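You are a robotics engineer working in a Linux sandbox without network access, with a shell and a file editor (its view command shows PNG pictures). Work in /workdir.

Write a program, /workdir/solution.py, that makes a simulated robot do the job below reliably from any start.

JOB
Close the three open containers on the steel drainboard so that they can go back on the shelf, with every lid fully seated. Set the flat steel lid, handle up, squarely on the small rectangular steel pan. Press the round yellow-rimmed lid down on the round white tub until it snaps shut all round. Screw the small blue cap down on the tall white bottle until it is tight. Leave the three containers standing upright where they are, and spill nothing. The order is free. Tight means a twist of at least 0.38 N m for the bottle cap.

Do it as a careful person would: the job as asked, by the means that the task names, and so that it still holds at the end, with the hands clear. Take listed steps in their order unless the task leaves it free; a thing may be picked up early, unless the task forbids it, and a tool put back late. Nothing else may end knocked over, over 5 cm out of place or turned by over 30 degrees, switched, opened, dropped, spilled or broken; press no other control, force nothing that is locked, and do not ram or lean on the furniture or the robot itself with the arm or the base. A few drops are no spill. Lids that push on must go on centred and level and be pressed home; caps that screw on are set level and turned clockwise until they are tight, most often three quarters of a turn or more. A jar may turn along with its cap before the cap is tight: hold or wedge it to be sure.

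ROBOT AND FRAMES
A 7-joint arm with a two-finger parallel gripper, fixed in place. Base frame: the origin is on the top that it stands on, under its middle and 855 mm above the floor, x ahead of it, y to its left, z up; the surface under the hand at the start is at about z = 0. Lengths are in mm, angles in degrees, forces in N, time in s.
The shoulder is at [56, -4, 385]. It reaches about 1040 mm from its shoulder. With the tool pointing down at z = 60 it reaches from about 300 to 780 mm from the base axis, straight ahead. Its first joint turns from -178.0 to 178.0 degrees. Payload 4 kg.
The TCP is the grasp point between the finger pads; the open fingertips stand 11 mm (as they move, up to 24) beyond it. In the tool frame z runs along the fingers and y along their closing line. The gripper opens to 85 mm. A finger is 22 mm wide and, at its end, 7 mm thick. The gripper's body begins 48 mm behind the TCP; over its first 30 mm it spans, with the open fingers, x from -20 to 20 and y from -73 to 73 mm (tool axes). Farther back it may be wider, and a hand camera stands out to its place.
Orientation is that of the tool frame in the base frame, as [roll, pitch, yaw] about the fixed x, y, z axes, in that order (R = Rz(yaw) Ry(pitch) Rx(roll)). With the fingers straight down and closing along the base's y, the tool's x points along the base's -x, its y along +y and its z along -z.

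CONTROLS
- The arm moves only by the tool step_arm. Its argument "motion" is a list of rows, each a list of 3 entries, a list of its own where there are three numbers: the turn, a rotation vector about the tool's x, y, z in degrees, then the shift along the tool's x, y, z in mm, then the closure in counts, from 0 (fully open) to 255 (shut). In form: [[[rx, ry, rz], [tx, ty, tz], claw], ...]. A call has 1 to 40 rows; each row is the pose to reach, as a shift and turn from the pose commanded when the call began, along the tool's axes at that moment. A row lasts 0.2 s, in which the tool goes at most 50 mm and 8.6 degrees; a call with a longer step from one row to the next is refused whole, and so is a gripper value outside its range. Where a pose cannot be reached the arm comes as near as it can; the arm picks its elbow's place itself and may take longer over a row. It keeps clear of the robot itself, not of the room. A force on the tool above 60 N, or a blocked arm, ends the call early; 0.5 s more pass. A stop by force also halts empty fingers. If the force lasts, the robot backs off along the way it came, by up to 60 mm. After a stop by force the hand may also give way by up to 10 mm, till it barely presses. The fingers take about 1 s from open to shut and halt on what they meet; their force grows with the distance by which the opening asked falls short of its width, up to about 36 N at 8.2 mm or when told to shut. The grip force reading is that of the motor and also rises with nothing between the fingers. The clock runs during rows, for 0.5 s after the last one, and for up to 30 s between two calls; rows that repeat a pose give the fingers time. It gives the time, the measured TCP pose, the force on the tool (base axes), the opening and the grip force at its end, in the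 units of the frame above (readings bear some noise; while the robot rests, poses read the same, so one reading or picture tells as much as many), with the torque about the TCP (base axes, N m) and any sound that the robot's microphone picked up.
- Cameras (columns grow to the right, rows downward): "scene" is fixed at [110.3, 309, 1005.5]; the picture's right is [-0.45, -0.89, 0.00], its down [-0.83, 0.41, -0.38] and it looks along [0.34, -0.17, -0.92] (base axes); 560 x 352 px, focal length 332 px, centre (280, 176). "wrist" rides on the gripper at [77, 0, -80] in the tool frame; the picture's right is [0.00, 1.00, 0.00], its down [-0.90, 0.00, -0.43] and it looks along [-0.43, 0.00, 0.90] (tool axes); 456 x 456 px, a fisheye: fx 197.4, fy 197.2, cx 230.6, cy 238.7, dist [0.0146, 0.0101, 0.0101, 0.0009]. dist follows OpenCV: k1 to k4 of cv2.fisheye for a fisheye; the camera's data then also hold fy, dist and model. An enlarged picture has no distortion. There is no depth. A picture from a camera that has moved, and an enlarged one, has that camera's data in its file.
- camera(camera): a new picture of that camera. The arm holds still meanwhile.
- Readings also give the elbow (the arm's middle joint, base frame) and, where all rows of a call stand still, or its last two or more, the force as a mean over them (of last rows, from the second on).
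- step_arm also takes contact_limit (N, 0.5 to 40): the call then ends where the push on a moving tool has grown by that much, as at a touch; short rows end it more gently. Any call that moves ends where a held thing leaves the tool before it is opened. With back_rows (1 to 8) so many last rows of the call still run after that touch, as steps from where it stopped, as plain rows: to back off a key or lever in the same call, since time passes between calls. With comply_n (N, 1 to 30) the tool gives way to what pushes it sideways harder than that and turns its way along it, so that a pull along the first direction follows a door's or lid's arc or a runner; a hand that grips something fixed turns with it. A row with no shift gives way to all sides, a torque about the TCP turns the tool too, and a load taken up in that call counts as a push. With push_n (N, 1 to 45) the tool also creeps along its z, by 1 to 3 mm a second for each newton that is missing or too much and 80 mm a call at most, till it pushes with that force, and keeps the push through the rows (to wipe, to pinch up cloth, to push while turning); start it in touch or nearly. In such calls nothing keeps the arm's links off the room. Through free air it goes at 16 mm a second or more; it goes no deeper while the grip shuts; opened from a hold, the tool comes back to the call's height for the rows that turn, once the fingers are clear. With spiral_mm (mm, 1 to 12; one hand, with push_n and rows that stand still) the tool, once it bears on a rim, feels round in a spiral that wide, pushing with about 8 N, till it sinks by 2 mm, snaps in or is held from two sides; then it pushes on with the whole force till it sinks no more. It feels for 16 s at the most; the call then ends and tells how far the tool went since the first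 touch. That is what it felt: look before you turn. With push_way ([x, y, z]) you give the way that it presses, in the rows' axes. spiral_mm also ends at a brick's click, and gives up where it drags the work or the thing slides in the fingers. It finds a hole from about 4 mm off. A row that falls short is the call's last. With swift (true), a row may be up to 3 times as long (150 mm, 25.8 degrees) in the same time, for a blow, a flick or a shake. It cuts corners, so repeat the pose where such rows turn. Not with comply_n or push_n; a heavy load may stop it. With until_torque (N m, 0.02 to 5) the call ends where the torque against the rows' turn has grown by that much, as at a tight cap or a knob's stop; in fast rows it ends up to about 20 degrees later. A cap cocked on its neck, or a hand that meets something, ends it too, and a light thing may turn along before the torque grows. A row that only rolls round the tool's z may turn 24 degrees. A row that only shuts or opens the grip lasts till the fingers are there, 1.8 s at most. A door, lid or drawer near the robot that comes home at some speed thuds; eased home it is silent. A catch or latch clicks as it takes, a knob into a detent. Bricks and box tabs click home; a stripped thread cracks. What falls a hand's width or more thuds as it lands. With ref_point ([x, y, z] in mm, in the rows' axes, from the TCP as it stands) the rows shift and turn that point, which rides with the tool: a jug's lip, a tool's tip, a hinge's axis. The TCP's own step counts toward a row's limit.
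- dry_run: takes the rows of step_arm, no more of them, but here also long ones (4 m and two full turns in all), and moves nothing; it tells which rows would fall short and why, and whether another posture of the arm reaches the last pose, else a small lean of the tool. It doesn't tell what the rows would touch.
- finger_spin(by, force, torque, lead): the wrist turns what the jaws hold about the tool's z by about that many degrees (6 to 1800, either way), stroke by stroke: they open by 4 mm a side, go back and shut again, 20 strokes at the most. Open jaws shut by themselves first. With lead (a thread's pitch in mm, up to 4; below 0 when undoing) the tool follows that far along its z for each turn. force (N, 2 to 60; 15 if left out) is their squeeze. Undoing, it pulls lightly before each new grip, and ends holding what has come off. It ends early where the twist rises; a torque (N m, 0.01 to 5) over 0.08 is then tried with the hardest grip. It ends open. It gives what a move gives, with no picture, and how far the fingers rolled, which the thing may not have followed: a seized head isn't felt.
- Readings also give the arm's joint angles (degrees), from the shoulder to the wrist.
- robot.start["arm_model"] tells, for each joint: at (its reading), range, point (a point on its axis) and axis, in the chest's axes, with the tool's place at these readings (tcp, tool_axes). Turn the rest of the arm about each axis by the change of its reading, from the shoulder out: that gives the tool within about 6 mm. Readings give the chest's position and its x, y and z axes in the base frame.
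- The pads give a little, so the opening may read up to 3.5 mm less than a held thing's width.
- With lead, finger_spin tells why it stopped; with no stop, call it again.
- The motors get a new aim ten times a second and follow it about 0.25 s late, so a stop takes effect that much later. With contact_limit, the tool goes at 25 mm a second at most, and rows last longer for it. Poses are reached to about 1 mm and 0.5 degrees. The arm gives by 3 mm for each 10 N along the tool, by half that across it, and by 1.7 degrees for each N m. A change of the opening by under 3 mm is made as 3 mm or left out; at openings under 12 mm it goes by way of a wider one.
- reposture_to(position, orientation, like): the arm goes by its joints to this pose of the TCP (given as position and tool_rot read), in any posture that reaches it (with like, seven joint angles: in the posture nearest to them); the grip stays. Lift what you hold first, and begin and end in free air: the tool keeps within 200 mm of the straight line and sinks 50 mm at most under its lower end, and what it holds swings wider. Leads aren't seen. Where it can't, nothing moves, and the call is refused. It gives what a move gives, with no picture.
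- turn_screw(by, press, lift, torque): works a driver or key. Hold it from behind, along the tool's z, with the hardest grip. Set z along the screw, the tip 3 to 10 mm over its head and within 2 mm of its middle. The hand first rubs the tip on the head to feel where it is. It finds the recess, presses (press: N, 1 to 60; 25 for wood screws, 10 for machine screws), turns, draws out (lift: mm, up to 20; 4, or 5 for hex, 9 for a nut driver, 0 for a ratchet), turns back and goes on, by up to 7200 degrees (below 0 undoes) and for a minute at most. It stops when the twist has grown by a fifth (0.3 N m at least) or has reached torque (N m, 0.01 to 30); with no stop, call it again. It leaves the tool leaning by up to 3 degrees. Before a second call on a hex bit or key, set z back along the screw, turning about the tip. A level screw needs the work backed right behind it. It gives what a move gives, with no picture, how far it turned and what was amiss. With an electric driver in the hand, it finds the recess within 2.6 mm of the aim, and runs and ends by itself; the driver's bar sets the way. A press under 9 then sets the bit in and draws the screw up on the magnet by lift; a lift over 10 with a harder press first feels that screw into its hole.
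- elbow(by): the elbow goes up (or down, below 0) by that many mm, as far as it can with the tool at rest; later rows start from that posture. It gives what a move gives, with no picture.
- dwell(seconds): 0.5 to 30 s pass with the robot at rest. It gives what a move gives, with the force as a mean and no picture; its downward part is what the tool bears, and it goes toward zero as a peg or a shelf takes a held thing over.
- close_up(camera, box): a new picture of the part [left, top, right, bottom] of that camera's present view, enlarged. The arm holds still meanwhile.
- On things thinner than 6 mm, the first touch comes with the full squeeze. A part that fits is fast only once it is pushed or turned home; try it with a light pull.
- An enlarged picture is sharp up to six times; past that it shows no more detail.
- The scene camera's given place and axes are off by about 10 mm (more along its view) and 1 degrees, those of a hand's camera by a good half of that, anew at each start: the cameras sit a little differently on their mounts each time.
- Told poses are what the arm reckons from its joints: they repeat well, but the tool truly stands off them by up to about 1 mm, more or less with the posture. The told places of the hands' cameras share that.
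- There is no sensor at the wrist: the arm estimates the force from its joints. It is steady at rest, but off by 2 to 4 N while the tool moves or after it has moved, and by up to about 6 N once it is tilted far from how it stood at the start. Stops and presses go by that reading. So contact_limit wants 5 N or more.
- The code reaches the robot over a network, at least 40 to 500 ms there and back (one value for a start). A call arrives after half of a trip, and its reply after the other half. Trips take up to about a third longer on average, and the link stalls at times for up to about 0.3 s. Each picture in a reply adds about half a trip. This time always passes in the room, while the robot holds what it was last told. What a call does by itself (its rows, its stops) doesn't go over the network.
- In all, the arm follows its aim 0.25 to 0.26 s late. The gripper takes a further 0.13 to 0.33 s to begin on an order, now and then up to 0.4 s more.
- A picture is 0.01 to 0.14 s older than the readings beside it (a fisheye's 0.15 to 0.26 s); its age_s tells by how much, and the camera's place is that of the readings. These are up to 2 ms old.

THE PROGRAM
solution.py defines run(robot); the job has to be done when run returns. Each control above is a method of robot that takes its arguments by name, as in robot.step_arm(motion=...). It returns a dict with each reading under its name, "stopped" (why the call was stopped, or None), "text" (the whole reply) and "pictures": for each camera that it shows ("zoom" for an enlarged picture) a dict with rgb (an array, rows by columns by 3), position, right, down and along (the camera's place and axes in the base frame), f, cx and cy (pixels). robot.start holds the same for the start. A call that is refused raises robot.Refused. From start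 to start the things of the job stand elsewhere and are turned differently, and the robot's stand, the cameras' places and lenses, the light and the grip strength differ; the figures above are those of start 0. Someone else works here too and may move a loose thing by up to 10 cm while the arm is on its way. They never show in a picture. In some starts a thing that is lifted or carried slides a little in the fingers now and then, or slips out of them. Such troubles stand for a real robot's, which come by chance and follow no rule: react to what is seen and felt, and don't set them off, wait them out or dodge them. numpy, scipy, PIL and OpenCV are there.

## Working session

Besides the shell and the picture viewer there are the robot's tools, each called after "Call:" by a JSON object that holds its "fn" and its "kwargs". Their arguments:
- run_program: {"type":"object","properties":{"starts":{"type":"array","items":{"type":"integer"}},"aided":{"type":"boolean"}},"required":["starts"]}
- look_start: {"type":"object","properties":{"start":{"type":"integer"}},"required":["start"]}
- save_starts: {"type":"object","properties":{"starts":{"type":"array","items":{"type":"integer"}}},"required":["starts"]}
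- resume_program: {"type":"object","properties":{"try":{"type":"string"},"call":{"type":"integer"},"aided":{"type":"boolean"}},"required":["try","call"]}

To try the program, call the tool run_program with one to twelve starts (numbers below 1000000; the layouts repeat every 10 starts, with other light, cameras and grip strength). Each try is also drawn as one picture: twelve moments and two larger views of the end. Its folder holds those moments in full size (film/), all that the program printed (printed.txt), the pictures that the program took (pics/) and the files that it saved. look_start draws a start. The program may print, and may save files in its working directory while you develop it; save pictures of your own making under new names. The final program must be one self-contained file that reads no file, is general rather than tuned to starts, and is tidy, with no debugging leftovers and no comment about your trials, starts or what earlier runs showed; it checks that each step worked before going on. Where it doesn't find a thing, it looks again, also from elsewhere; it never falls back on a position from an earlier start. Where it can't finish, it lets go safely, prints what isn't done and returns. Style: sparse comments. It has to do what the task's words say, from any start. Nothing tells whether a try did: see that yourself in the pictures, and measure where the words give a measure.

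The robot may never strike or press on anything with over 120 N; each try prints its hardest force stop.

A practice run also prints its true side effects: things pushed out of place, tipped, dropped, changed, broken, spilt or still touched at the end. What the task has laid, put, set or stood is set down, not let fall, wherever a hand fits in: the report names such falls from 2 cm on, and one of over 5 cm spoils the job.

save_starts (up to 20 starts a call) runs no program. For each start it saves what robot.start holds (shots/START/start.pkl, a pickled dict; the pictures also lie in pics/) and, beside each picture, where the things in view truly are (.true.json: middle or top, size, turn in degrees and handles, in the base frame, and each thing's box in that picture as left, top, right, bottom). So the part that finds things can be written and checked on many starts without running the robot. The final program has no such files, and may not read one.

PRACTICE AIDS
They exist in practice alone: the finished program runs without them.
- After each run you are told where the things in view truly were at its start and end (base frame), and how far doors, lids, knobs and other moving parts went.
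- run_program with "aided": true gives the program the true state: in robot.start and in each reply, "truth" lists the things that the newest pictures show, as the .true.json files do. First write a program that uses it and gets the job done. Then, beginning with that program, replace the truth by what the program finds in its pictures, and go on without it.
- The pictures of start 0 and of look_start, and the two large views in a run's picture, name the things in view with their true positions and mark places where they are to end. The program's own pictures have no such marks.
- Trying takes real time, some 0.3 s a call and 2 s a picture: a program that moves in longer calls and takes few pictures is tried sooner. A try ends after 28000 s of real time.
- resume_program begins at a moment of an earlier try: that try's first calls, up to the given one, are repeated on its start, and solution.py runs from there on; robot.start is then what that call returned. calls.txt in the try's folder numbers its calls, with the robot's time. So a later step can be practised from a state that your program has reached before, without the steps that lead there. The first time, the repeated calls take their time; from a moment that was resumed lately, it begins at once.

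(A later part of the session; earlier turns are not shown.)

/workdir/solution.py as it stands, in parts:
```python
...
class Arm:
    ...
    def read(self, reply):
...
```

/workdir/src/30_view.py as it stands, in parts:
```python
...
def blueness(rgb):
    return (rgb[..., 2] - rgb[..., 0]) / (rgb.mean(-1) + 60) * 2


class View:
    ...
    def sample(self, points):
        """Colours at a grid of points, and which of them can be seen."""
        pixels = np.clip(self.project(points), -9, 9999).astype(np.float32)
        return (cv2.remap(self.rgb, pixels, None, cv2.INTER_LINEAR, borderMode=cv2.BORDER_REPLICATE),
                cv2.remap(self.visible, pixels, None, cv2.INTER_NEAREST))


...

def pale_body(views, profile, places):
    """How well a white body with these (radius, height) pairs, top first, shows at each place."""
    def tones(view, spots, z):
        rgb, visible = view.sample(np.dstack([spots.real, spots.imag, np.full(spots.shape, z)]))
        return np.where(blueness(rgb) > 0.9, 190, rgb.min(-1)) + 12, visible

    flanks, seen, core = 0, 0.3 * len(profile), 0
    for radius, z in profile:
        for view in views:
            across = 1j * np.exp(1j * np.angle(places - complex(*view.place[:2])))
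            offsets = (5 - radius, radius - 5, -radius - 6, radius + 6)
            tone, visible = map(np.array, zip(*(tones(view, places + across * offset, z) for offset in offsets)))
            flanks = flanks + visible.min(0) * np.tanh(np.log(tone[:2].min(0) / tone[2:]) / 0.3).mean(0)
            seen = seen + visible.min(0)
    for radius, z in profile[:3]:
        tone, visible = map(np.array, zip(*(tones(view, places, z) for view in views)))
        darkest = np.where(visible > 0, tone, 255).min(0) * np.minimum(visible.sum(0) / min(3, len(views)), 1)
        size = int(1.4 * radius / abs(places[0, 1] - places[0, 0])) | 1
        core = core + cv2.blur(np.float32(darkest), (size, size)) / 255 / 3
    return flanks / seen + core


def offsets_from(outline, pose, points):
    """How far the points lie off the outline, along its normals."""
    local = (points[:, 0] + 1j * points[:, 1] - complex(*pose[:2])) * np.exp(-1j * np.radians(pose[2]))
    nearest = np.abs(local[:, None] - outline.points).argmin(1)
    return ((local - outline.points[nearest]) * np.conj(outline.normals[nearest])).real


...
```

```bash
cd /workdir && cat src/80_jobs.py
```

```text
# Heights of the TCP (mm) and the width between the pads at each grip.
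CAP_GRIP, CAP_WIDTH = 25.0, 44.5
HANDLE_GRIP, HANDLE_WIDTH = 31.0, 7.6
RIM_GRIP, RIM_WIDTH = 5.5, 9.2
FINGERTIP = 24.4
LID_AHEAD = 58.4          # from the TCP to the middle of the pinched lid, at the least
LID_INSIDE = 16.0         # from the basin's edge to the middle of the lid, ready for the pinch
DRAG_SHARE = 0.9          # how far the lid follows the fingertips that drag it
LAY_TILT, LAY_HEIGHT, LAY_BEYOND = 11.0, 110.5, 7.0
CAP_SET, CAP_DOWN = 226.0, 241.0      # the cap's underside when set on, and its top when screwed down
PRESS_FORCE, LEAST_PRESS = 53.0, 42.0     # each newton holds the bottle by about 0.01 N m
# How far a held thing may shift (mm) and tilt (degrees) along and about the tool's axes.
LID_PLAY, CAP_PLAY = np.array([12, 2, 12, 45, 0, 1]), np.array([10, 1, 12, 0, 0, 0])
PLATE_BALLS = np.array([(x, y, 33, 35) for x in (-58, 0, 58) for y in (-52, 0, 52)], float)


def cap_grip(place, foot, upright, lean, back=0.0):
    """The pose that holds the cap with its underside at that height, or lies so far back from it."""
    tool = upright @ turn("y", lean)
    return at(place, foot + 9 + abs(lean) / 10) - (CAP_GRIP - 9 + back) * tool[:, 2], tool


def cap_press(top, yaw, above):
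    """The pose, with the hand nearly level, that lays both fingertips on the rim of the cap's top."""
    tool = downward(yaw) @ turn("y", 82)
    return top + above * UP - tool @ (-11, 0, 23), tool


class Worker:
    """Does the three jobs. Each can be begun again wherever it broke off."""

    def __init__(self, robot):
        self.things = make_things()
        self.lid, self.cap, self.tub, self.pan, self.plate, self.bottle = self.things
        self.space = Space(self.things)
        self.arm = Arm(robot, self.space)
        self.eyes = eyes = Eyes(robot, self.arm)
        eyes.find_room([eyes.view(picture, camera) for camera, picture in robot.start["pictures"].items()])
        self.scout = Scout(self.arm, eyes, self.bottle)
        self.held, self.way_in, self.grasp, self.cap_down = None, None, None, False

    def attempt(self, job):
        for _ in range(6):
            try:
                self.clear_hand()
                if not self.space.charted:
                    self.scout.take_stock(self.lid)
                job()
                return True
            except (Trouble, self.arm.robot.Refused) as trouble:
                print(f"Trouble: {trouble}")
                with suppress(Trouble, self.arm.robot.Refused):
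                    self.clear_hand()
                self.space.charted = False
        return False

    def grip(self, thing, width, balls, way_in):
        arm = self.arm
        arm.move(opening=0, hold=2)
        if abs(arm.width - width) > 3:
            arm.move(opening=width + 20, hold=2)
            raise self.scout.lost(thing)
        self.held, self.way_in = (thing, width), way_in
        thing.taken_for = {self.lid: self.tub, self.cap: self.bottle, self.plate: self.pan}[thing]
        base, axis = (thing.summit, -UP) if thing.upside_down else (at(thing.pose, thing.foot), UP)
        self.grasp = (base - arm.position) @ arm.rotation, axis @ arm.rotation
        arm.load, arm.level_axis = np.array(balls, float), self.grasp[1]
        self.space.things.remove(thing)

    def check_grip(self):
        thing, width = self.held
        if abs(self.arm.width - width) > 3:
            raise Trouble(f"the {thing.name} has slipped out")

    def aim(self, place, axis, play):
        """The pose that has the held thing's base and axis there, by how it now sits in the fingers."""
        self.check_grip()
        base, own = self.eyes.in_hand(self.held[0], *self.grasp, play)
        tool = swing(self.arm.rotation @ own, axis) @ self.arm.rotation
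        return place - tool @ base, tool

    def hand_over(self, position):
        """The held thing was let go with the TCP at this position; it lies on its container if it was over that."""
        arm, thing = self.arm, self.held[0]
        container, thing.on = thing.taken_for, None
        if apart(position + arm.rotation @ self.grasp[0], container.pose) < container.radius:
            thing.on, thing.pose = container, container.pose
        self.held, arm.load, arm.level_axis = None, NO_LOAD, None
        self.space.things = list(self.things)

    def clear_hand(self):
        """Sets a held thing back where it was taken, and withdraws."""
        arm = self.arm
        if self.held and abs(arm.width - self.held[1]) < 3:
            arm.rise(arm.position[2] + 40)
            arm.travel([self.way_in])
            for place, tool in self.way_in[1:]:
                if arm.move(place, tool, contact_limit=8):
                    arm.move(opening=self.held[1] + 8, hold=2)      # so that what hangs askew can settle
                    arm.move(place, tool, contact_limit=8)
        if self.held:
            arm.move(opening=self.held[1] + 20, hold=2)
            self.hand_over(arm.position)
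        if arm.position[2] < 290:
            arm.move(arm.position - 45 * arm.rotation[:, 2], step=8)
            arm.rise(290)

    # The tub

    def close_tub(self):
        if not self.lid.on:
            self.scout.find(self.tub)
            self.slide_lid_over_edge()
            self.pinch_lid()
            self.lay_lid()
        self.press_lid()

    def pinch_paths(self, middle):
        """Ways to take the overhanging lid as deeply as the basin's wall allows, and what each lacks in depth."""
        inside, paths, lacks = self.space.to_room(at(middle, 0))[1], [], []
        for slant in range(-40, 41, 10):
            (square, askew, _), yaw = np.abs(heading(slant)), self.space.room[2] + 90 + slant
            ahead = max(LID_AHEAD, FINGERTIP + (inside + 5 + 11 * askew) / square)
            grip = at(middle, RIM_GRIP) - ahead * heading(yaw)
            back = grip - 45 * heading(yaw)
            paths += [[(place, sideways(yaw, side)) for place in (at(back, 170), back, grip, at(grip, 170))] for side in (1, -1)]
            lacks += [ahead - LID_AHEAD] * 2
        return paths, np.array(lacks)

    def place_at_edge(self):
        """Where the lid should overhang the basin: near, with a free way there and room for the pinch."""
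        lid, space = self.lid, self.space
        x = space.to_room(lid.summit)[0]
        places = [space.to_base((spot, LID_INSIDE, 0)) for spot in (x, *range(-440, -199, 40))]
        paths, bias = [], []
        for place in places:
            pinches, lacks = self.pinch_paths(place)
            gaps = post_gaps(np.linspace(lid.summit, place, 12), space.posts([lid])).min(1) - lid.radius
            paths += pinches
            bias += list(3 * lacks + apart(place, lid.pose) / 12 + 10 * max(0, min(gaps[0], 12) - gaps.min()))
        return places[self.arm.plan(paths, np.array(bias), [lid], 40)[0] * len(places) // len(paths)]

    def slide_lid_over_edge(self):
        """The lid is too wide for the jaws and too flat to get under, so it is slid till it overhangs."""
        arm, lid, level = self.arm, self.lid, self.lid.top + FINGERTIP
        goal = self.place_at_edge()
        arm.move(opening=0)

        def paths():
            return [path + [(at(goal, z), path[0][1]) for z in (level, 60)] for path in descents(lid, (level,))]

        for _ in range(8):
            path = self.scout.approach(lid, paths, skip=[lid])
            along, inside, _ = self.space.to_room(at(lid.pose, 0)) - self.space.to_room(goal)
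            if -6 < inside < 3.5 and abs(along) < 20:
                lid.upside_down = self.eyes.shows_underside(lid)
                return
            way, left = heading(bearing(goal - lid.pose)), apart(goal, lid.pose)
            stroke = min(left / DRAG_SHARE + 2, left + LID_INSIDE - 8, 150)
            arm.go(*path[1])
            arm.feel_to(at(lid.pose - (8 + stroke / 10) * way, level + 12))
            self.scout.confirm(lid)
            if not arm.touch(FINGERTIP + 1):
                raise Trouble("the fingers missed the yellow lid")
            arm.move(arm.position - 3 * UP, step=2)
            arm.move(arm.position + stroke * way, step=8)
            arm.move(arm.position + 20 * UP, step=5)
            arm.rise(150)
            lid.pose = lid.pose + DRAG_SHARE * stroke * way
        raise Trouble("the yellow lid does not slide to the edge")

    def pinch_lid(self):
        arm, lid = self.arm, self.lid
        arm.move(opening=40)
        paths, lacks = self.pinch_paths(lid.pose)
        path = paths[arm.travel(paths, bias=3 * lacks, skip=[lid])]
        self.scout.confirm(lid, 10)
        arm.feel_to(path[1][0])
        arm.feel_to(path[2][0], step=6)
        self.grip(lid, RIM_WIDTH, [(0, 0, LID_AHEAD, 60)], path[:1:-1])
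        arm.feel_to(at(arm.position, 15))
        arm.feel_to(at(arm.position + 45 * heading(self.space.room[2] + 90), 55))
        arm.go(at(arm.position, 150), step=15)
        self.check_grip()

    def lay_lid(self):
        """The far side of the lid is hooked over the rim; the near side drops on as the fingers draw back."""
        arm, tub = self.arm, self.tub
        side = np.sign(self.grasp[1][1])
        for _ in range(3):
            paths = []
            for yaw in ALL_ROUND:
                tool, back = sideways(yaw, side, LAY_TILT - 3), -45 * heading(yaw)
                low = at(tub.pose, LAY_HEIGHT + 18) - LID_AHEAD * heading(yaw)
                paths.append([(place, tool) for place in (at(low, 230), low, low + back, at(low + back, 200))])
            yaw = ALL_ROUND[arm.travel(paths, skip=[tub], opening=16)]
            self.check_grip()
            with suppress(Trouble):
                self.scout.confirm(tub, 10)
                break
            self.scout.find(tub)
        else:
            raise Trouble("the tub is not to be seen under the lid")
        axis = turn("z", yaw) @ turn("y", LAY_TILT) @ UP
        for above in (45, 17):
            place, tool = self.aim(at(tub.pose + LAY_BEYOND * heading(yaw), LAY_HEIGHT), axis, LID_PLAY)
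            arm.feel_to(place + above * UP, rotation=tool)
        arm.move(place, step=2, contact_limit=6)
        arm.move(arm.position - (LAY_BEYOND + 2) * heading(yaw), step=1.5)
        self.check_grip()
        arm.move(opening=16, hold=3)
        arm.heard_snap = False
        arm.move(arm.position - 49 * arm.rotation[:, 2], step=50, hold=2)      # briskly, or the tub is dragged along
        arm.move(opening=0)
        if arm.width > RIM_WIDTH / 2:
            raise Trouble("the yellow lid stays between the fingers")
        self.hand_over(place)
        self.lid.upside_down = False
        arm.rise(200)

    def press_lid(self):
        """Feels whether the lid lies level, rubs it towards its high side if not, and presses it all round."""
        arm, lid = self.arm, self.lid
        level = self.tub.top + 5 + FINGERTIP
        ring = 42 * np.array([heading(angle) for angle in (0, 120, 240)])
        arm.move(opening=0)

        def paths():
            return [path + [(path[-1][0] + size * spot, path[-1][1]) for spot in ring]
                    for size in (1, 0.5) for path in descents(lid, (level,), ALL_ROUND[::2])]

        def feel(spot, push=None):
            arm.feel_to(at(spot, level + 12))
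            if not arm.touch(level - 10):
                raise Trouble("the fingers missed the yellow lid")
            if push:
                arm.move(hold=7, push_n=push)
            height = arm.position[2]
            arm.move(at(spot, level + 14), step=5)
            return height

        for _ in range(6):
            path = self.scout.approach(lid, paths, np.repeat((0, 60), len(paths()) // 2), skip=[lid, self.tub])
            arm.go(*path[1])
            arm.go(path[2][0] + 30 * UP)
            slope = np.array([feel(spot) for spot, _ in path[3:]]) @ ring / 63
            print("slope", slope)
            if np.linalg.norm(slope) < 1:
                heights = [feel(spot, 35) for spot, _ in path[2:]]
                print("tub", arm.heard_snap, np.round(heights, 1) - FINGERTIP)
                if arm.heard_snap and np.ptp(heights) < 1.5:
                    return
            else:
                way = heading(bearing(slope))
                arm.feel_to(at(lid.pose - 20 * way, level + 12))
                arm.touch(level - 10)
                arm.move(arm.position + 14 * way, step=2, push_n=6)
            arm.move(arm.position + 40 * UP, step=10)
        raise Trouble("the yellow lid does not snap shut")

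    # The pan

    def close_pan(self):
        arm, plate, pan = self.arm, self.plate, self.pan
        if not plate.on:
            self.scout.find(pan)
        self.take_plate()
        self.lift_plate()
        path = self.scout.approach(pan, self.ways_to_pan, strictness=0.5, wary=False, skip=[pan], opening=30)
        self.check_grip()
        if abs(self.eyes.roll_in_hand(plate)) > 12:
            raise Trouble("the steel lid hangs askew")
        arm.go(*path[1], step=20)
        self.set_plate(*path[2])
        self.scout.find(plate)
        print("plate", plate.pose - pan.pose)
        if apart(plate.pose, pan.pose) > 2.5 or abs(wrap(plate.pose[2] - pan.pose[2], 180)) > 2:
            raise Trouble("the steel lid does not sit squarely")

    def ways_to_pan(self):
        """The held lid hides what is under it, so these paths begin beside the pan."""
        pan, paths = self.pan, []
        for distance in (160, 200, 300):
            for yaw in pan.pose[2] + ALL_ROUND:
                place, tool = overlook(pan, yaw, distance, 0.4 * distance - 20)
                square = downward(yaw - wrap(yaw - pan.pose[2], 180))
                paths.append([(place, tool)] + [(at(pan.pose, z), square) for z in (place[2], pan.seat + HANDLE_GRIP + 32)])
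        return paths

    def take_plate(self):
        arm, plate = self.arm, self.plate
        height = plate.foot + HANDLE_GRIP
        arm.move(opening=40)
        path = self.scout.approach(plate, lambda: descents(plate, (height + 30, height), plate.pose[2] + np.array([0, 180])), skip=[plate, plate.on])
        arm.go(*path[1])
        arm.feel_to(path[2][0])
        self.scout.confirm(plate)
        arm.feel_to(path[3][0])
        self.grip(plate, HANDLE_WIDTH, PLATE_BALLS, path[1:])

    def lift_plate(self):
        """Draws the lid out from under what may overhang it before it goes up."""
        arm, space = self.arm, self.space
        rim = np.array([(point.real, point.imag, 20) for point in self.plate.fine[0].points]) @ arm.rotation.T
        shifts = np.array([size * heading(angle) for size in (0, 15, 30, 45) for angle in ALL_ROUND])
        points = arm.position + rim + shifts[:, None]
        gaps = np.dstack([box_gaps(points, STAND[None]), box_gaps(space.to_room(points), FURNITURE),
                          post_gaps(points, space.posts())]).min(1)
        shift = shifts[np.argmin((np.maximum(12 - gaps, 0) ** 2).sum(1) + np.linalg.norm(shifts, axis=1))]
        arm.feel_to(arm.position + 10 * UP)
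        arm.feel_to(arm.position + shift + 5 * UP)
        arm.go(arm.position + 95 * UP, step=15)
        self.check_grip()

    def set_plate(self, place, tool):
        arm = self.arm
        arm.feel_to(place, rotation=tool)
        if not arm.touch(self.pan.seat + HANDLE_GRIP - 10):
            raise Trouble("the steel lid does not meet the pan")
        self.check_grip()
        arm.move(opening=40, hold=2)
        self.hand_over(arm.position)
        arm.rise(180)

    # The bottle

    def close_bottle(self):
        if not self.cap.on:
            self.scout.find(self.bottle)
            self.set_cap(self.take_cap())
        if not self.cap_down:
            self.run_cap_down()
        self.tighten_cap()

    def take_cap(self):
        """Grips the cap, leaning away from a close neighbour if need be; gives the lean."""
        arm, cap, leans = self.arm, self.cap, (0, 25, -25)

        def paths():
            return [[(place, tool)] + [cap_grip(cap.pose, 0, tool, lean, back) for back in (place[2] - 25, 30, 0)]
                    for lean in leans for (place, tool), _ in descents(cap, ())]

        arm.move(opening=65)
        path = self.scout.approach(cap, paths, np.repeat(np.abs(leans), len(paths()) // 3), skip=[cap])
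        arm.go(*path[1])
        arm.feel_to(path[2][0])
        self.scout.confirm(cap)
        arm.feel_to(path[3][0])
        self.grip(cap, CAP_WIDTH, [(0, 0, 16, 24)], path[1:])
        arm.feel_to(path[2][0])
        arm.go(*path[1], step=15)
        self.check_grip()
        return round(np.degrees(np.arcsin(path[3][1][2, 0])))

    def set_cap(self, lean):
        """Lets go only once the cap has sunk over the neck."""
        arm, bottle = self.arm, self.bottle

        def paths():
            views = [path[0] for path in descents(bottle, ())]
            return [[view] + [cap_grip(bottle.pose, z, view[1], lean) for z in (bottle.top + 20, CAP_SET)] for view in views]

        for aside in (0, 0, 3, -3):
            path = self.scout.approach(bottle, paths, skip=[bottle], opening=60)
            arm.go(*path[1], step=20)
            place, tool = self.aim(at(bottle.pose + aside * path[0][1][:, 0], CAP_SET), UP, CAP_PLAY)
            arm.go(place + 20 * UP, tool, step=15)
            met = arm.touch(place[2] - 6)
            self.check_grip()
            print("set", met, arm.position - place)
            if met and arm.position[2] < place[2] + 4:
                arm.move(opening=60, hold=2)
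                self.hand_over(arm.position)
                arm.move(arm.position + 35 * UP, step=8)
                return
            arm.go(place + 45 * UP, step=8)
        raise Trouble("the blue cap does not go onto the neck")

    def run_cap_down(self):
        """Turns the cap by its wall till it is on its seat."""
        arm, cap, stroke = self.arm, self.cap, 128
        height = cap.foot + CAP_GRIP - 2
        arm.move(opening=60)

        def paths():
            return [path + [(path[-1][0], path[-1][1] @ turn("z", stroke * share)) for share in (0.5, 1)]
                    for path in descents(cap, (height + 30, height))]

        path = self.scout.approach(cap, paths, skip=[cap, self.bottle])
        arm.go(*path[1])
        arm.go(*path[2], step=15)
        self.scout.confirm(cap)
        place, tool = path[3]
        arm.feel_to(place)
        for _ in range(2):
            arm.move(rotation=tool, twist=20)
            arm.move(opening=0, hold=2)
            if abs(arm.width - CAP_WIDTH) > 2:
                arm.move(opening=60, hold=2)
                raise Trouble("the blue cap is not level on the neck")
            arm.move(hold=4, push_n=12)
            arm.move(rotation=arm.rotation @ turn("z", stroke), push_n=12, twist=20)
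            print("stroke", arm.position - place, arm.torque, arm.width)
            arm.move(hold=4, push_n=1)
            arm.move(opening=60)
        arm.move(arm.position + 35 * UP, step=8)
        cap.pose, self.cap_down = at(arm.position, 0), True

    def tighten_cap(self):
        """The bottle is held by pressing it down on the board, through the fingertips that turn the cap."""
        arm, cap, stroke = self.arm, self.cap, 14
        arm.move(opening=35)
        self.scout.find(cap)
        top = at(cap.pose, CAP_DOWN)
        paths = [[cap_press(top, yaw - stroke * strokes, above) for strokes, above in ((0, 60), (0, 12), (0, 0), (3, 0), (3, 60))]
                 for yaw in ALL_ROUND]
        path = paths[arm.travel(paths, skip=[cap, self.bottle], push=PRESS_FORCE)]
        self.scout.confirm(cap)
        arm.feel_to(path[1][0])
        free, firm_strokes = arm.force, 0
        met = arm.touch(path[2][0][2] - 6)
        print("flat touch", met, arm.position - path[2][0], free, arm.joints, 1000 * arm.kinematics.wrist_lever(arm.joints[None]))
        self.cap_down = met and arm.position[2] < path[2][0][2] + 2.2
        if self.cap_down:
            upright, pivot = arm.rotation[2], (top - arm.position) @ arm.rotation
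            spin = Rotation.from_rotvec(-stroke * upright, degrees=True).as_matrix()
            for _ in range(3):
                if firm_strokes < 2 and self.bear_down(PRESS_FORCE, free, upright) > LEAST_PRESS:
                    arm.move(rotation=arm.rotation @ spin, hold=0, ref_point=pivot.tolist())
                    firm_strokes += (arm.force - free)[2] > LEAST_PRESS
                    print("swung", arm.force - free, arm.position - path[2][0], arm.width, arm.stopped)
            self.bear_down(0, free, upright)
        arm.move(arm.position + 60 * UP, step=8)
        if firm_strokes < 2:
            raise Trouble("the blue cap is not tight")

    def bear_down(self, force, free, upright):
        """Brings the push near to that force, as far as the wrist can, and keeps it straight; gives the push."""
        arm = self.arm
        for _ in range(7):
            before = arm.force - free
            missing = force - max(arm.force[2], before[2])
            if abs(missing) < 3:
                break
            arm.move(arm.position + at(before / 2.5, 0) - np.clip(missing / 2.3, -6, 10) * arm.rotation @ upright, step=3)
            print("  push", arm.force - free, arm.position, arm.width)
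            if abs((arm.force - free - before)[2]) < min(abs(missing) / 5, 3):
                break
        return (arm.force - free)[2]


def run(robot):
    worker = Worker(robot)
    jobs = {"the tub": worker.close_tub, "the pan": worker.close_pan, "the bottle": worker.close_bottle}
    undone = [name for name, job in jobs.items() if not worker.attempt(job)]
    with suppress(Trouble):
        worker.clear_hand()
    print(f"Not closed: {', '.join(undone)}." if undone else "All three containers are closed.")
```

```bash
cd /workdir && cat dev/wrap.py dev/g.sh; cat dev/b2.py; ls dev; ls; ls -la /tmp/sets.pkl
```

```text
# ---- dev wrapper (aided): logs estimates against the truth
import pickle, traceback, time
NAMES = {'blue cap': 'bottle cap', 'yellow lid': 'lid', 'bottle': 'pot detergent bottle', 'tub': 'soda crystals tub', 'pan': 'sixth size steel pan', 'steel lid': 'steel pan lid'}
np.set_printoptions(precision=1, suppress=True, linewidth=200)
_S = dict(truth={}, log=[], calls=0, time=0, last=[0, 0])
class _Proxy:
    def __init__(s, robot): s.robot = robot; s.start = robot.start; s.Refused = robot.Refused; s.note(robot.start)
    def note(s, r):
        _S['time'] = r.get('time', _S['time'])
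        for t in r.get('truth', []) if r.get('pictures') else []:
            old = _S['truth'].get(t['name'])
            if old and t['name'] in (NAMES['bottle'], NAMES['tub'], NAMES['pan']) and apart(old['centre'], t['centre']) > 3: print('  !! moved', t['name'], old['centre'], t['centre'])
            _S['truth'][t['name']] = t
    def __getattr__(s, name):
        def call(**k):
            try: r = getattr(s.robot, name)(**k)
            except s.Refused as e: print(f"  [{_S['calls']}] refused {name}", str(e)[:150], k.get('like')); raise
            _S['calls'] += 1; s.note(r)
            heard = [l for l in r['text'].split('\n') if l.startswith('heard')]
            if heard or (r.get('stopped') and k.get('contact_limit', 9) > 6): print(f"  [{_S['calls']}] {name}", heard, str(r.get('stopped'))[:110], r.get('position'), r.get('width'))
            return r
        return call
_match, _fit, _sight, _cu = match, fit, Scout.sight, Eyes.close_up
def match(*a, **k):
    r = _match(*a, **k); _S['last'][0] = r[1]; return r
def fit(*a, **k):
    r = _fit(*a, **k); _S['last'][1] = r[1]; _S['pose'] = r[0]; return r
def _close_up(self, point, radius):
    v = _cu(self, point, radius); _S['view'] = v; return v
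Eyes.close_up = _close_up
_look = Eyes.look
def _look2(self):
    v = _look(self); _S['view'] = v; return v
Eyes.look = _look2
def _sight2(self, thing, reach, *a, **k):
    guess = thing.pose
    p = _sight(self, thing, reach, *a, **k); t = _S['truth'].get(NAMES[thing.name]); e = None
    if t:
        e = _S['pose'] - [*t['centre'][:2], t['yaw']]; e[2] = wrap(e[2], 180) * thing.square
    print(f"  [{_S['calls']}] t{_S['time']:.0f} sight {thing.name} r{reach} {'ok' if p is not None else 'FAIL'} sc {_S['last'][0]:.2f} sh {_S['last'][1]:.2f} err {e} z {t and t['centre'][2]} tilt {t and t.get('tilt')} cam {self.arm.position[2]:.0f}")
    v = _S['view']; _S['log'].append(dict(name=thing.name, reach=reach, foot=thing.foot, guess=guess, pic=v.picture, error=self.eyes.error, truth=dict(_S['truth']), position=self.arm.position, rotation=self.arm.rotation, call=_S['calls']))
    return p
Scout.sight = _sight2
def _announce(cls, name):
    f = getattr(cls, name)
    def g(self, *a, **k):
        print(f"[{_S['calls']}] t{_S['time']:.0f} {name}"); return f(self, *a, **k)
    setattr(cls, name, g)
for _n in ('slide_lid_over_edge', 'pinch_lid', 'lay_lid', 'press_lid', 'take_plate', 'set_plate', 'take_cap', 'set_cap', 'run_cap_down', 'tighten_cap'): _announce(Worker, _n)
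for _n in ('survey', 'calibrate', 'take_stock'): _announce(Scout, _n)
_ih = Eyes.in_hand
def _ih2(self, thing, base, axis, play):
    arm = self.arm; b = a = None
    try:
        b, a = _ih(self, thing, base, axis, play); return b, a
    finally:
        t = _S['truth'].get(NAMES[thing.name]); v = _S['view']
        _S['log'].append(dict(name=thing.name, reach='hand', base=base, axis=axis, pic=v.picture, place=v.place, axes=v.axes, error=self.error, truth=dict(_S['truth']), position=arm.position, rotation=arm.rotation, call=_S['calls'], width=arm.width))
        if b is not None:
            c = arm.position + arm.rotation @ (b + a * thing.top / 2)
            print(f"  [{_S['calls']}] in hand {thing.name}: shift {b - base} tilt {np.degrees(np.arccos((arm.rotation @ a)[2])):.0f} true {t['tilt']} err {(c - t['centre']) @ arm.rotation} w {arm.width}")
Eyes.in_hand = _ih2
def _after(name):
    f = getattr(Worker, name)
    def g(self, *a, **k):
        r = f(self, *a, **k); self.eyes.look(); c, b = (_S['truth'][NAMES[n]] for n in ('blue cap', 'bottle'))
        _S.setdefault('r0', c['yaw'] - b['yaw'])
        print(f"  == {name}: turned {(_S['r0'] - c['yaw'] + b['yaw']) % 360:.0f} cap {c['centre']} tilt {c['tilt']} bottle {b['centre'][:2]} yaw {b['yaw']}"); return r
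    setattr(Worker, name, g)
for _n in ('set_cap', 'run_cap_down', 'tighten_cap'): _after(_n)
_lay = Worker.lay_lid
def _lay2(self):
    t0 = _S['truth'][NAMES['tub']]['centre']; _lay(self); self.eyes.look(); l, t = (_S['truth'][NAMES[n]] for n in ('yellow lid', 'tub'))
    F = turn('z', bearing(self.arm.rotation[:, 2])); print('  == laid', (np.array(l['centre']) - at(t['centre'], 0)) @ F, 'tilt', l['tilt'], 'tub moved', (np.array(t['centre']) - t0) @ F)
Worker.lay_lid = _lay2
_se = Scout.search
def _se2(self, things):
    _se(self, things)
    _S['log'].append(dict(name='search', reach='search', things=[t.name for t in things], room=self.space.room.copy(), truth=dict(_S['truth']), error=self.eyes.error, views=[(v.picture, v.visible.astype(bool)) for v in self.views]))
    print('  search', {t.name: (round(apart(t.pose, _S['truth'][NAMES[t.name]]['centre'])), t.on and t.on.name) for t in things if NAMES[t.name] in _S['truth']}, self.space.room)
Scout.search = _se2
_ro = Eyes.roll_in_hand
def _ro2(self, *a):
    r = _ro(self, *a); print('  roll', r, 'true', _S['truth'][NAMES['steel lid']]['tilt']); return r
Eyes.roll_in_hand = _ro2
_bs = Scout.bottle_strayed
def _bs2(self, path):
    r = _bs(self, path)
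    if r: print('  bottle strayed?')
    return r
Scout.bottle_strayed = _bs2
_ca = Scout.calibrate
def _ca2(self, lid):
    _ca(self, lid); print('  cal', self.eyes.error)
Scout.calibrate = _ca2
_rp = Arm.reposture
def _rp2(self, joints):
    r = _rp(self, joints); off = np.abs(self.joints - joints).max()
    if off > 8: print(f"  [{_S['calls']}] posture off {off:.0f}", joints, self.joints)
    return r
Arm.reposture = _rp2
_run = run
def run(robot):
    import sys, contextlib
    t = time.process_time()
    with open('trace.txt', 'w') as f, contextlib.redirect_stdout(f):
        try: _run(_Proxy(robot))
        except Exception: traceback.print_exc(file=f)
        print('calls', _S['calls'], 'time', _S['time'], 'cpu', round(time.process_time() - t))
    lines = open('trace.txt').read().splitlines()
    print(' | '.join([l[9:60] for l in lines if l.startswith('Trouble')][:6] + lines[-2:]))
    pickle.dump(_S['log'], open('log.pkl', 'wb'))

#!/bin/bash
# dev/g.sh RUN PATTERN : grep the traces of a run
for d in $(ls -d runs/$1_start* | sort -t t -k3 -n); do grep -E "$2" $d/trace.txt | cut -c1-${3:-170} | sed "s/^/${d##*start}: /"; done
__name__='x'
exec(open('/workdir/dev/b1.py').read())
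S=[]
for s,vs,t in pickle.load(open('/tmp/sets.pkl','rb')):
    V=[]
    for p,m,pl,ax in vs:
        v=View(p); v.visible=m.astype(np.float32); v.place,v.axes=pl,ax; V.append(v)
    S.append((s,V,t))
def make(neg=-1.0, prior=0.3, wcore=1.0, cap=255, scale=0.3, blue=0.9, sat=256, satv=120, steep=0):
    def body(views, profile, places):
        def tones(view, spots, z):
            rgb, visible = view.sample(np.dstack([spots.real, spots.imag, np.full(spots.shape, z)]))
            t = rgb.min(-1); return np.where(blueness(rgb) > blue, 190, np.where(t > sat, satv, t)) + 12, visible
        flanks, seen, core = 0, prior * len(profile), 0
        for radius, z in profile:
            for view in views:
                across = 1j * np.exp(1j * np.angle(places - complex(*view.place[:2])))
                offsets = (5 - radius, radius - 5, -radius - 6, radius + 6)
                tone, visible = map(np.array, zip(*(tones(view, places + across * offset, z) for offset in offsets)))
                c = np.tanh(np.log(tone[:2].min(0) / tone[2:]) / scale)
                if neg > -1:
                    glare = (tone[2:] > 225) & (tone[:2].min(0) > 130) & (tone[:2].max(0) < 235)
                    c = np.where(glare & (c < 0), -neg * c * 2, c)
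                flanks = flanks + visible.min(0) * c.mean(0)
                seen = seen + visible.min(0)
        for radius, z in profile[:3]:
            tone, visible = map(np.array, zip(*(tones(view, places, z) for view in views)))
            visible = visible * np.array([np.abs(places - complex(*v.place[:2])) > steep * (v.place[2] - z) for v in views])
            darkest = np.minimum(np.where(visible > 0, tone, 255).min(0), cap) * np.minimum(visible.sum(0) / min(3, len(views)), 1)
            size = int(1.4 * radius / abs(places[0, 1] - places[0, 0])) | 1
            core = core + cv2.blur(np.float32(darkest), (size, size)) / cap / 3
        return flanks / seen + wcore * core
    return body
TH=make_things()
def ev(name, body, which=5, sub=None):
    m={s:(lambda r:r[0]-r[1])(margin(s,vs,t,TH[which],body)) for s,vs,t in S if sub is None or s in sub}
    print(name, 'min %.2f mean %.2f'%(min(m.values()),np.mean(list(m.values()))), {s:round(float(v),2) for s,v in sorted(m.items(),key=lambda kv:kv[1])[:7]}, flush=True)
SUB=(1001,1011,1021,1041,41,1,21,12,2,1002,19,28)
if len(sys.argv)>1: exec(sys.argv[1])
b1.py
b2.py
base.py
c1.py
c2.py
c3.py
c4.py
cal.pkl
d1.py
d2.py
d3.py
d4.py
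e1.py
e10.py
e2.py
e3.py
e4.py
e5.py
e6.py
e7.py
e8.py
e9.py
g.sh
h1.py
h2.py
h3.py
h4.py
h5.py
h6.py
kin.py
l1.py
l2.py
layouts.py
lib.py
mock.py
mont.py
n1.py
n2.py
o1.py
o2.py
o3.py
p1.py
quick.py
r1.py
r2.py
r3.py
s1.py
startblob.py
top.py
v1.py
v2.py
wrap.py
x1.py
x2.py
x20.py
x3.py
x4.py
x5.py
x6.py
dev
pics
runs
shots
solution.py
src
start0
-rw-r--r-- 1 agent agent 174827052 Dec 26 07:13 /tmp/sets.pkl
```

```bash
cd /workdir && cat dev/b1.py && timeout 550 python dev/b2.py "
for kw in (dict(blue=0.4,sat=245,steep=0.5), dict(blue=0.4,sat=245,steep=0.7), dict(blue=0.4,sat=245,steep=0.3)):
    ev('tub '+str(kw), make(**kw), 2)
    ev('bot '+str(kw), make(**kw), 5)
"
```

```text
exec(open('/workdir/dev/lib.py').read())
NAMES = {'blue cap': 'bottle cap', 'yellow lid': 'lid', 'bottle': 'pot detergent bottle', 'tub': 'soda crystals tub', 'pan': 'sixth size steel pan', 'steel lid': 'steel pan lid'}
KEY = {'blue cap': 'cap', 'yellow lid': 'lid', 'bottle': 'bottle', 'tub': 'tub', 'pan': 'pan', 'steel lid': 'plate'}
def sets(runs=('046',), old=True):
    for f in sorted(sum([glob.glob(f'runs/{r}_*/log.pkl') for r in runs],[])):
        e=[e for e in pickle.load(open(f,'rb')) if e['reach']=='search'][0]; vs=[]
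        for p,m in e['views']:
            v=View(p).mount(e['error']); v.visible=m.astype(np.float32); vs.append(v)
        yield int(f.split('start')[1].split('/')[0]), vs, {k:np.array(e['truth'][n]['centre'],float) for k,n in NAMES.items() if n in e['truth']}
    for f in DATA if old else []:
        s,L,view,eyes=load(f); eyes.error=np.zeros(6)
        tags=[f'survey{k} wrist' for k in range(6) if f'survey{k} wrist' in L]
        yield s,[view(t) for t in tags],{k:np.array(L[tags[-1]]['truth'][n],float) for k,n in KEY.items()}
def margin(s,vs,truth,T,body):
    sp=Space([]); sp.room=true_room(s); cache={}
    def base(places):
        if 'b' not in cache: cache['b']=-2.0*~sp.vacant(places,T)+(body(vs,T.body,places) if T.body else 0)
        return cache['b']
    t=complex(*truth[T.name][:2]); ang=np.arange(0,180,6) if T.square else (0.,)
    p1,s1=match(vs,T.rough,sp.to_base(BOARD_MIDDLE),BOARD_REACH,5,ang,lambda P:base(P)-9*(abs(P-t)>20))
    p2,s2=match(vs,T.rough,sp.to_base(BOARD_MIDDLE),BOARD_REACH,5,ang,lambda P:base(P)-9*(abs(P-t)<40))
    return s1,s2,p2
if __name__=='__main__':
    S=list(sets()); pickle.dump([(s,[(v.picture,v.visible.astype(bool),v.place,v.axes) for v in vs],t) for s,vs,t in S],open('/tmp/sets.pkl','wb'))
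    TH=make_things()
    for s,vs,truth in S:
        print(s,len(vs),*[f"{T.name} {a:.2f} m {a-b:.2f} {p[:2].round()}" for T in (TH[5],TH[2]) for a,b,p in [margin(s,vs,truth,T,pale_body)]])
tub {'blue': 0.4, 'sat': 245, 'steep': 0.5} min 0.16 mean 0.55 {1: 0.16, 15: 0.17, 28: 0.24, 9: 0.25, 12: 0.26, 1051: 0.33, 8: 0.43}
bot {'blue': 0.4, 'sat': 245, 'steep': 0.5} min 0.19 mean 0.55 {1: 0.19, 15: 0.26, 12: 0.28, 1021: 0.28, 2: 0.35, 10: 0.41, 1041: 0.43}
tub {'blue': 0.4, 'sat': 245, 'steep': 0.7} min 0.16 mean 0.56 {1: 0.16, 28: 0.24, 9: 0.25, 15: 0.29, 12: 0.31, 1051: 0.33, 3: 0.38}
bot {'blue': 0.4, 'sat': 245, 'steep': 0.7} min 0.19 mean 0.55 {1: 0.19, 15: 0.26, 1021: 0.27, 12: 0.27, 2: 0.35, 10: 0.41, 1000: 0.44}
tub {'blue': 0.4, 'sat': 245, 'steep': 0.3} min 0.16 mean 0.55 {1: 0.16, 15: 0.17, 28: 0.18, 9: 0.25, 12: 0.26, 1051: 0.33, 8: 0.41}
bot {'blue': 0.4, 'sat': 245, 'steep': 0.3} min 0.18 mean 0.52 {1: 0.18, 15: 0.26, 1021: 0.26, 12: 0.28, 11: 0.34, 2: 0.35, 21: 0.36}
```

```bash
cd /workdir && python - <<'E'
p='src/30_view.py'; s=open(p).read()
old=s[s.index('def pale_body'):s.index('def offsets_from')]
new='''def pale_body(views, profile, places):
    """How well a white body with these (radius, height) pairs, top first, shows at each place."""
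    def tones(view, spots, z):
        rgb, visible = view.sample(np.dstack([spots.real, spots.imag, np.full(spots.shape, z)]))
        label, glare = blueness(rgb) > 0.4, rgb.min(-1) > 245
        return np.select([label, glare], [190, 120], rgb.min(-1)) + 12, visible

    flanks, seen, core = 0, 0.3 * len(profile), 0
    offs = [places - complex(*view.place[:2]) for view in views]
    for radius, z in profile:
        for view, off in zip(views, offs):
            across = 1j * np.exp(1j * np.angle(off))
            offsets = (5 - radius, radius - 5, -radius - 6, radius + 6)
            tone, visible = map(np.array, zip(*(tones(view, places + across * offset, z) for offset in offsets)))
            flanks = flanks + visible.min(0) * np.tanh(np.log(tone[:2].min(0) / tone[2:]) / 0.3).mean(0)
            seen = seen + visible.min(0)
    for radius, z in profile[:3]:
        tone, visible = map(np.array, zip(*(tones(view, places, z) for view in views)))
        visible = visible * [np.abs(off) > 0.7 * (view.place[2] - z) for view, off in zip(views, offs)]   # not from above
        darkest = np.where(visible > 0, tone, 255).min(0) * np.minimum(visible.sum(0) / min(3, len(views)), 1)
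        size = int(1.4 * radius / abs(places[0, 1] - places[0, 0])) | 1
        core = core + cv2.blur(np.float32(darkest), (size, size)) / 255 / 3
    return flanks / seen + core


'''
open(p,'w').write(s.replace(old,new))
E
timeout 500 python dev/b2.py "
ev('tub', pale_body, 2); ev('bot', pale_body, 5)"; cat src/*.py dev/wrap.py > solution.py; python -c "import ast;ast.parse(open('solution.py').read())"
```

```text
tub min 0.16 mean 0.56 {1: 0.16, 28: 0.24, 9: 0.25, 15: 0.29, 12: 0.31, 1051: 0.33, 3: 0.38}
bot min 0.19 mean 0.55 {1: 0.19, 15: 0.26, 1021: 0.27, 12: 0.27, 2: 0.35, 10: 0.41, 1000: 0.44}
```

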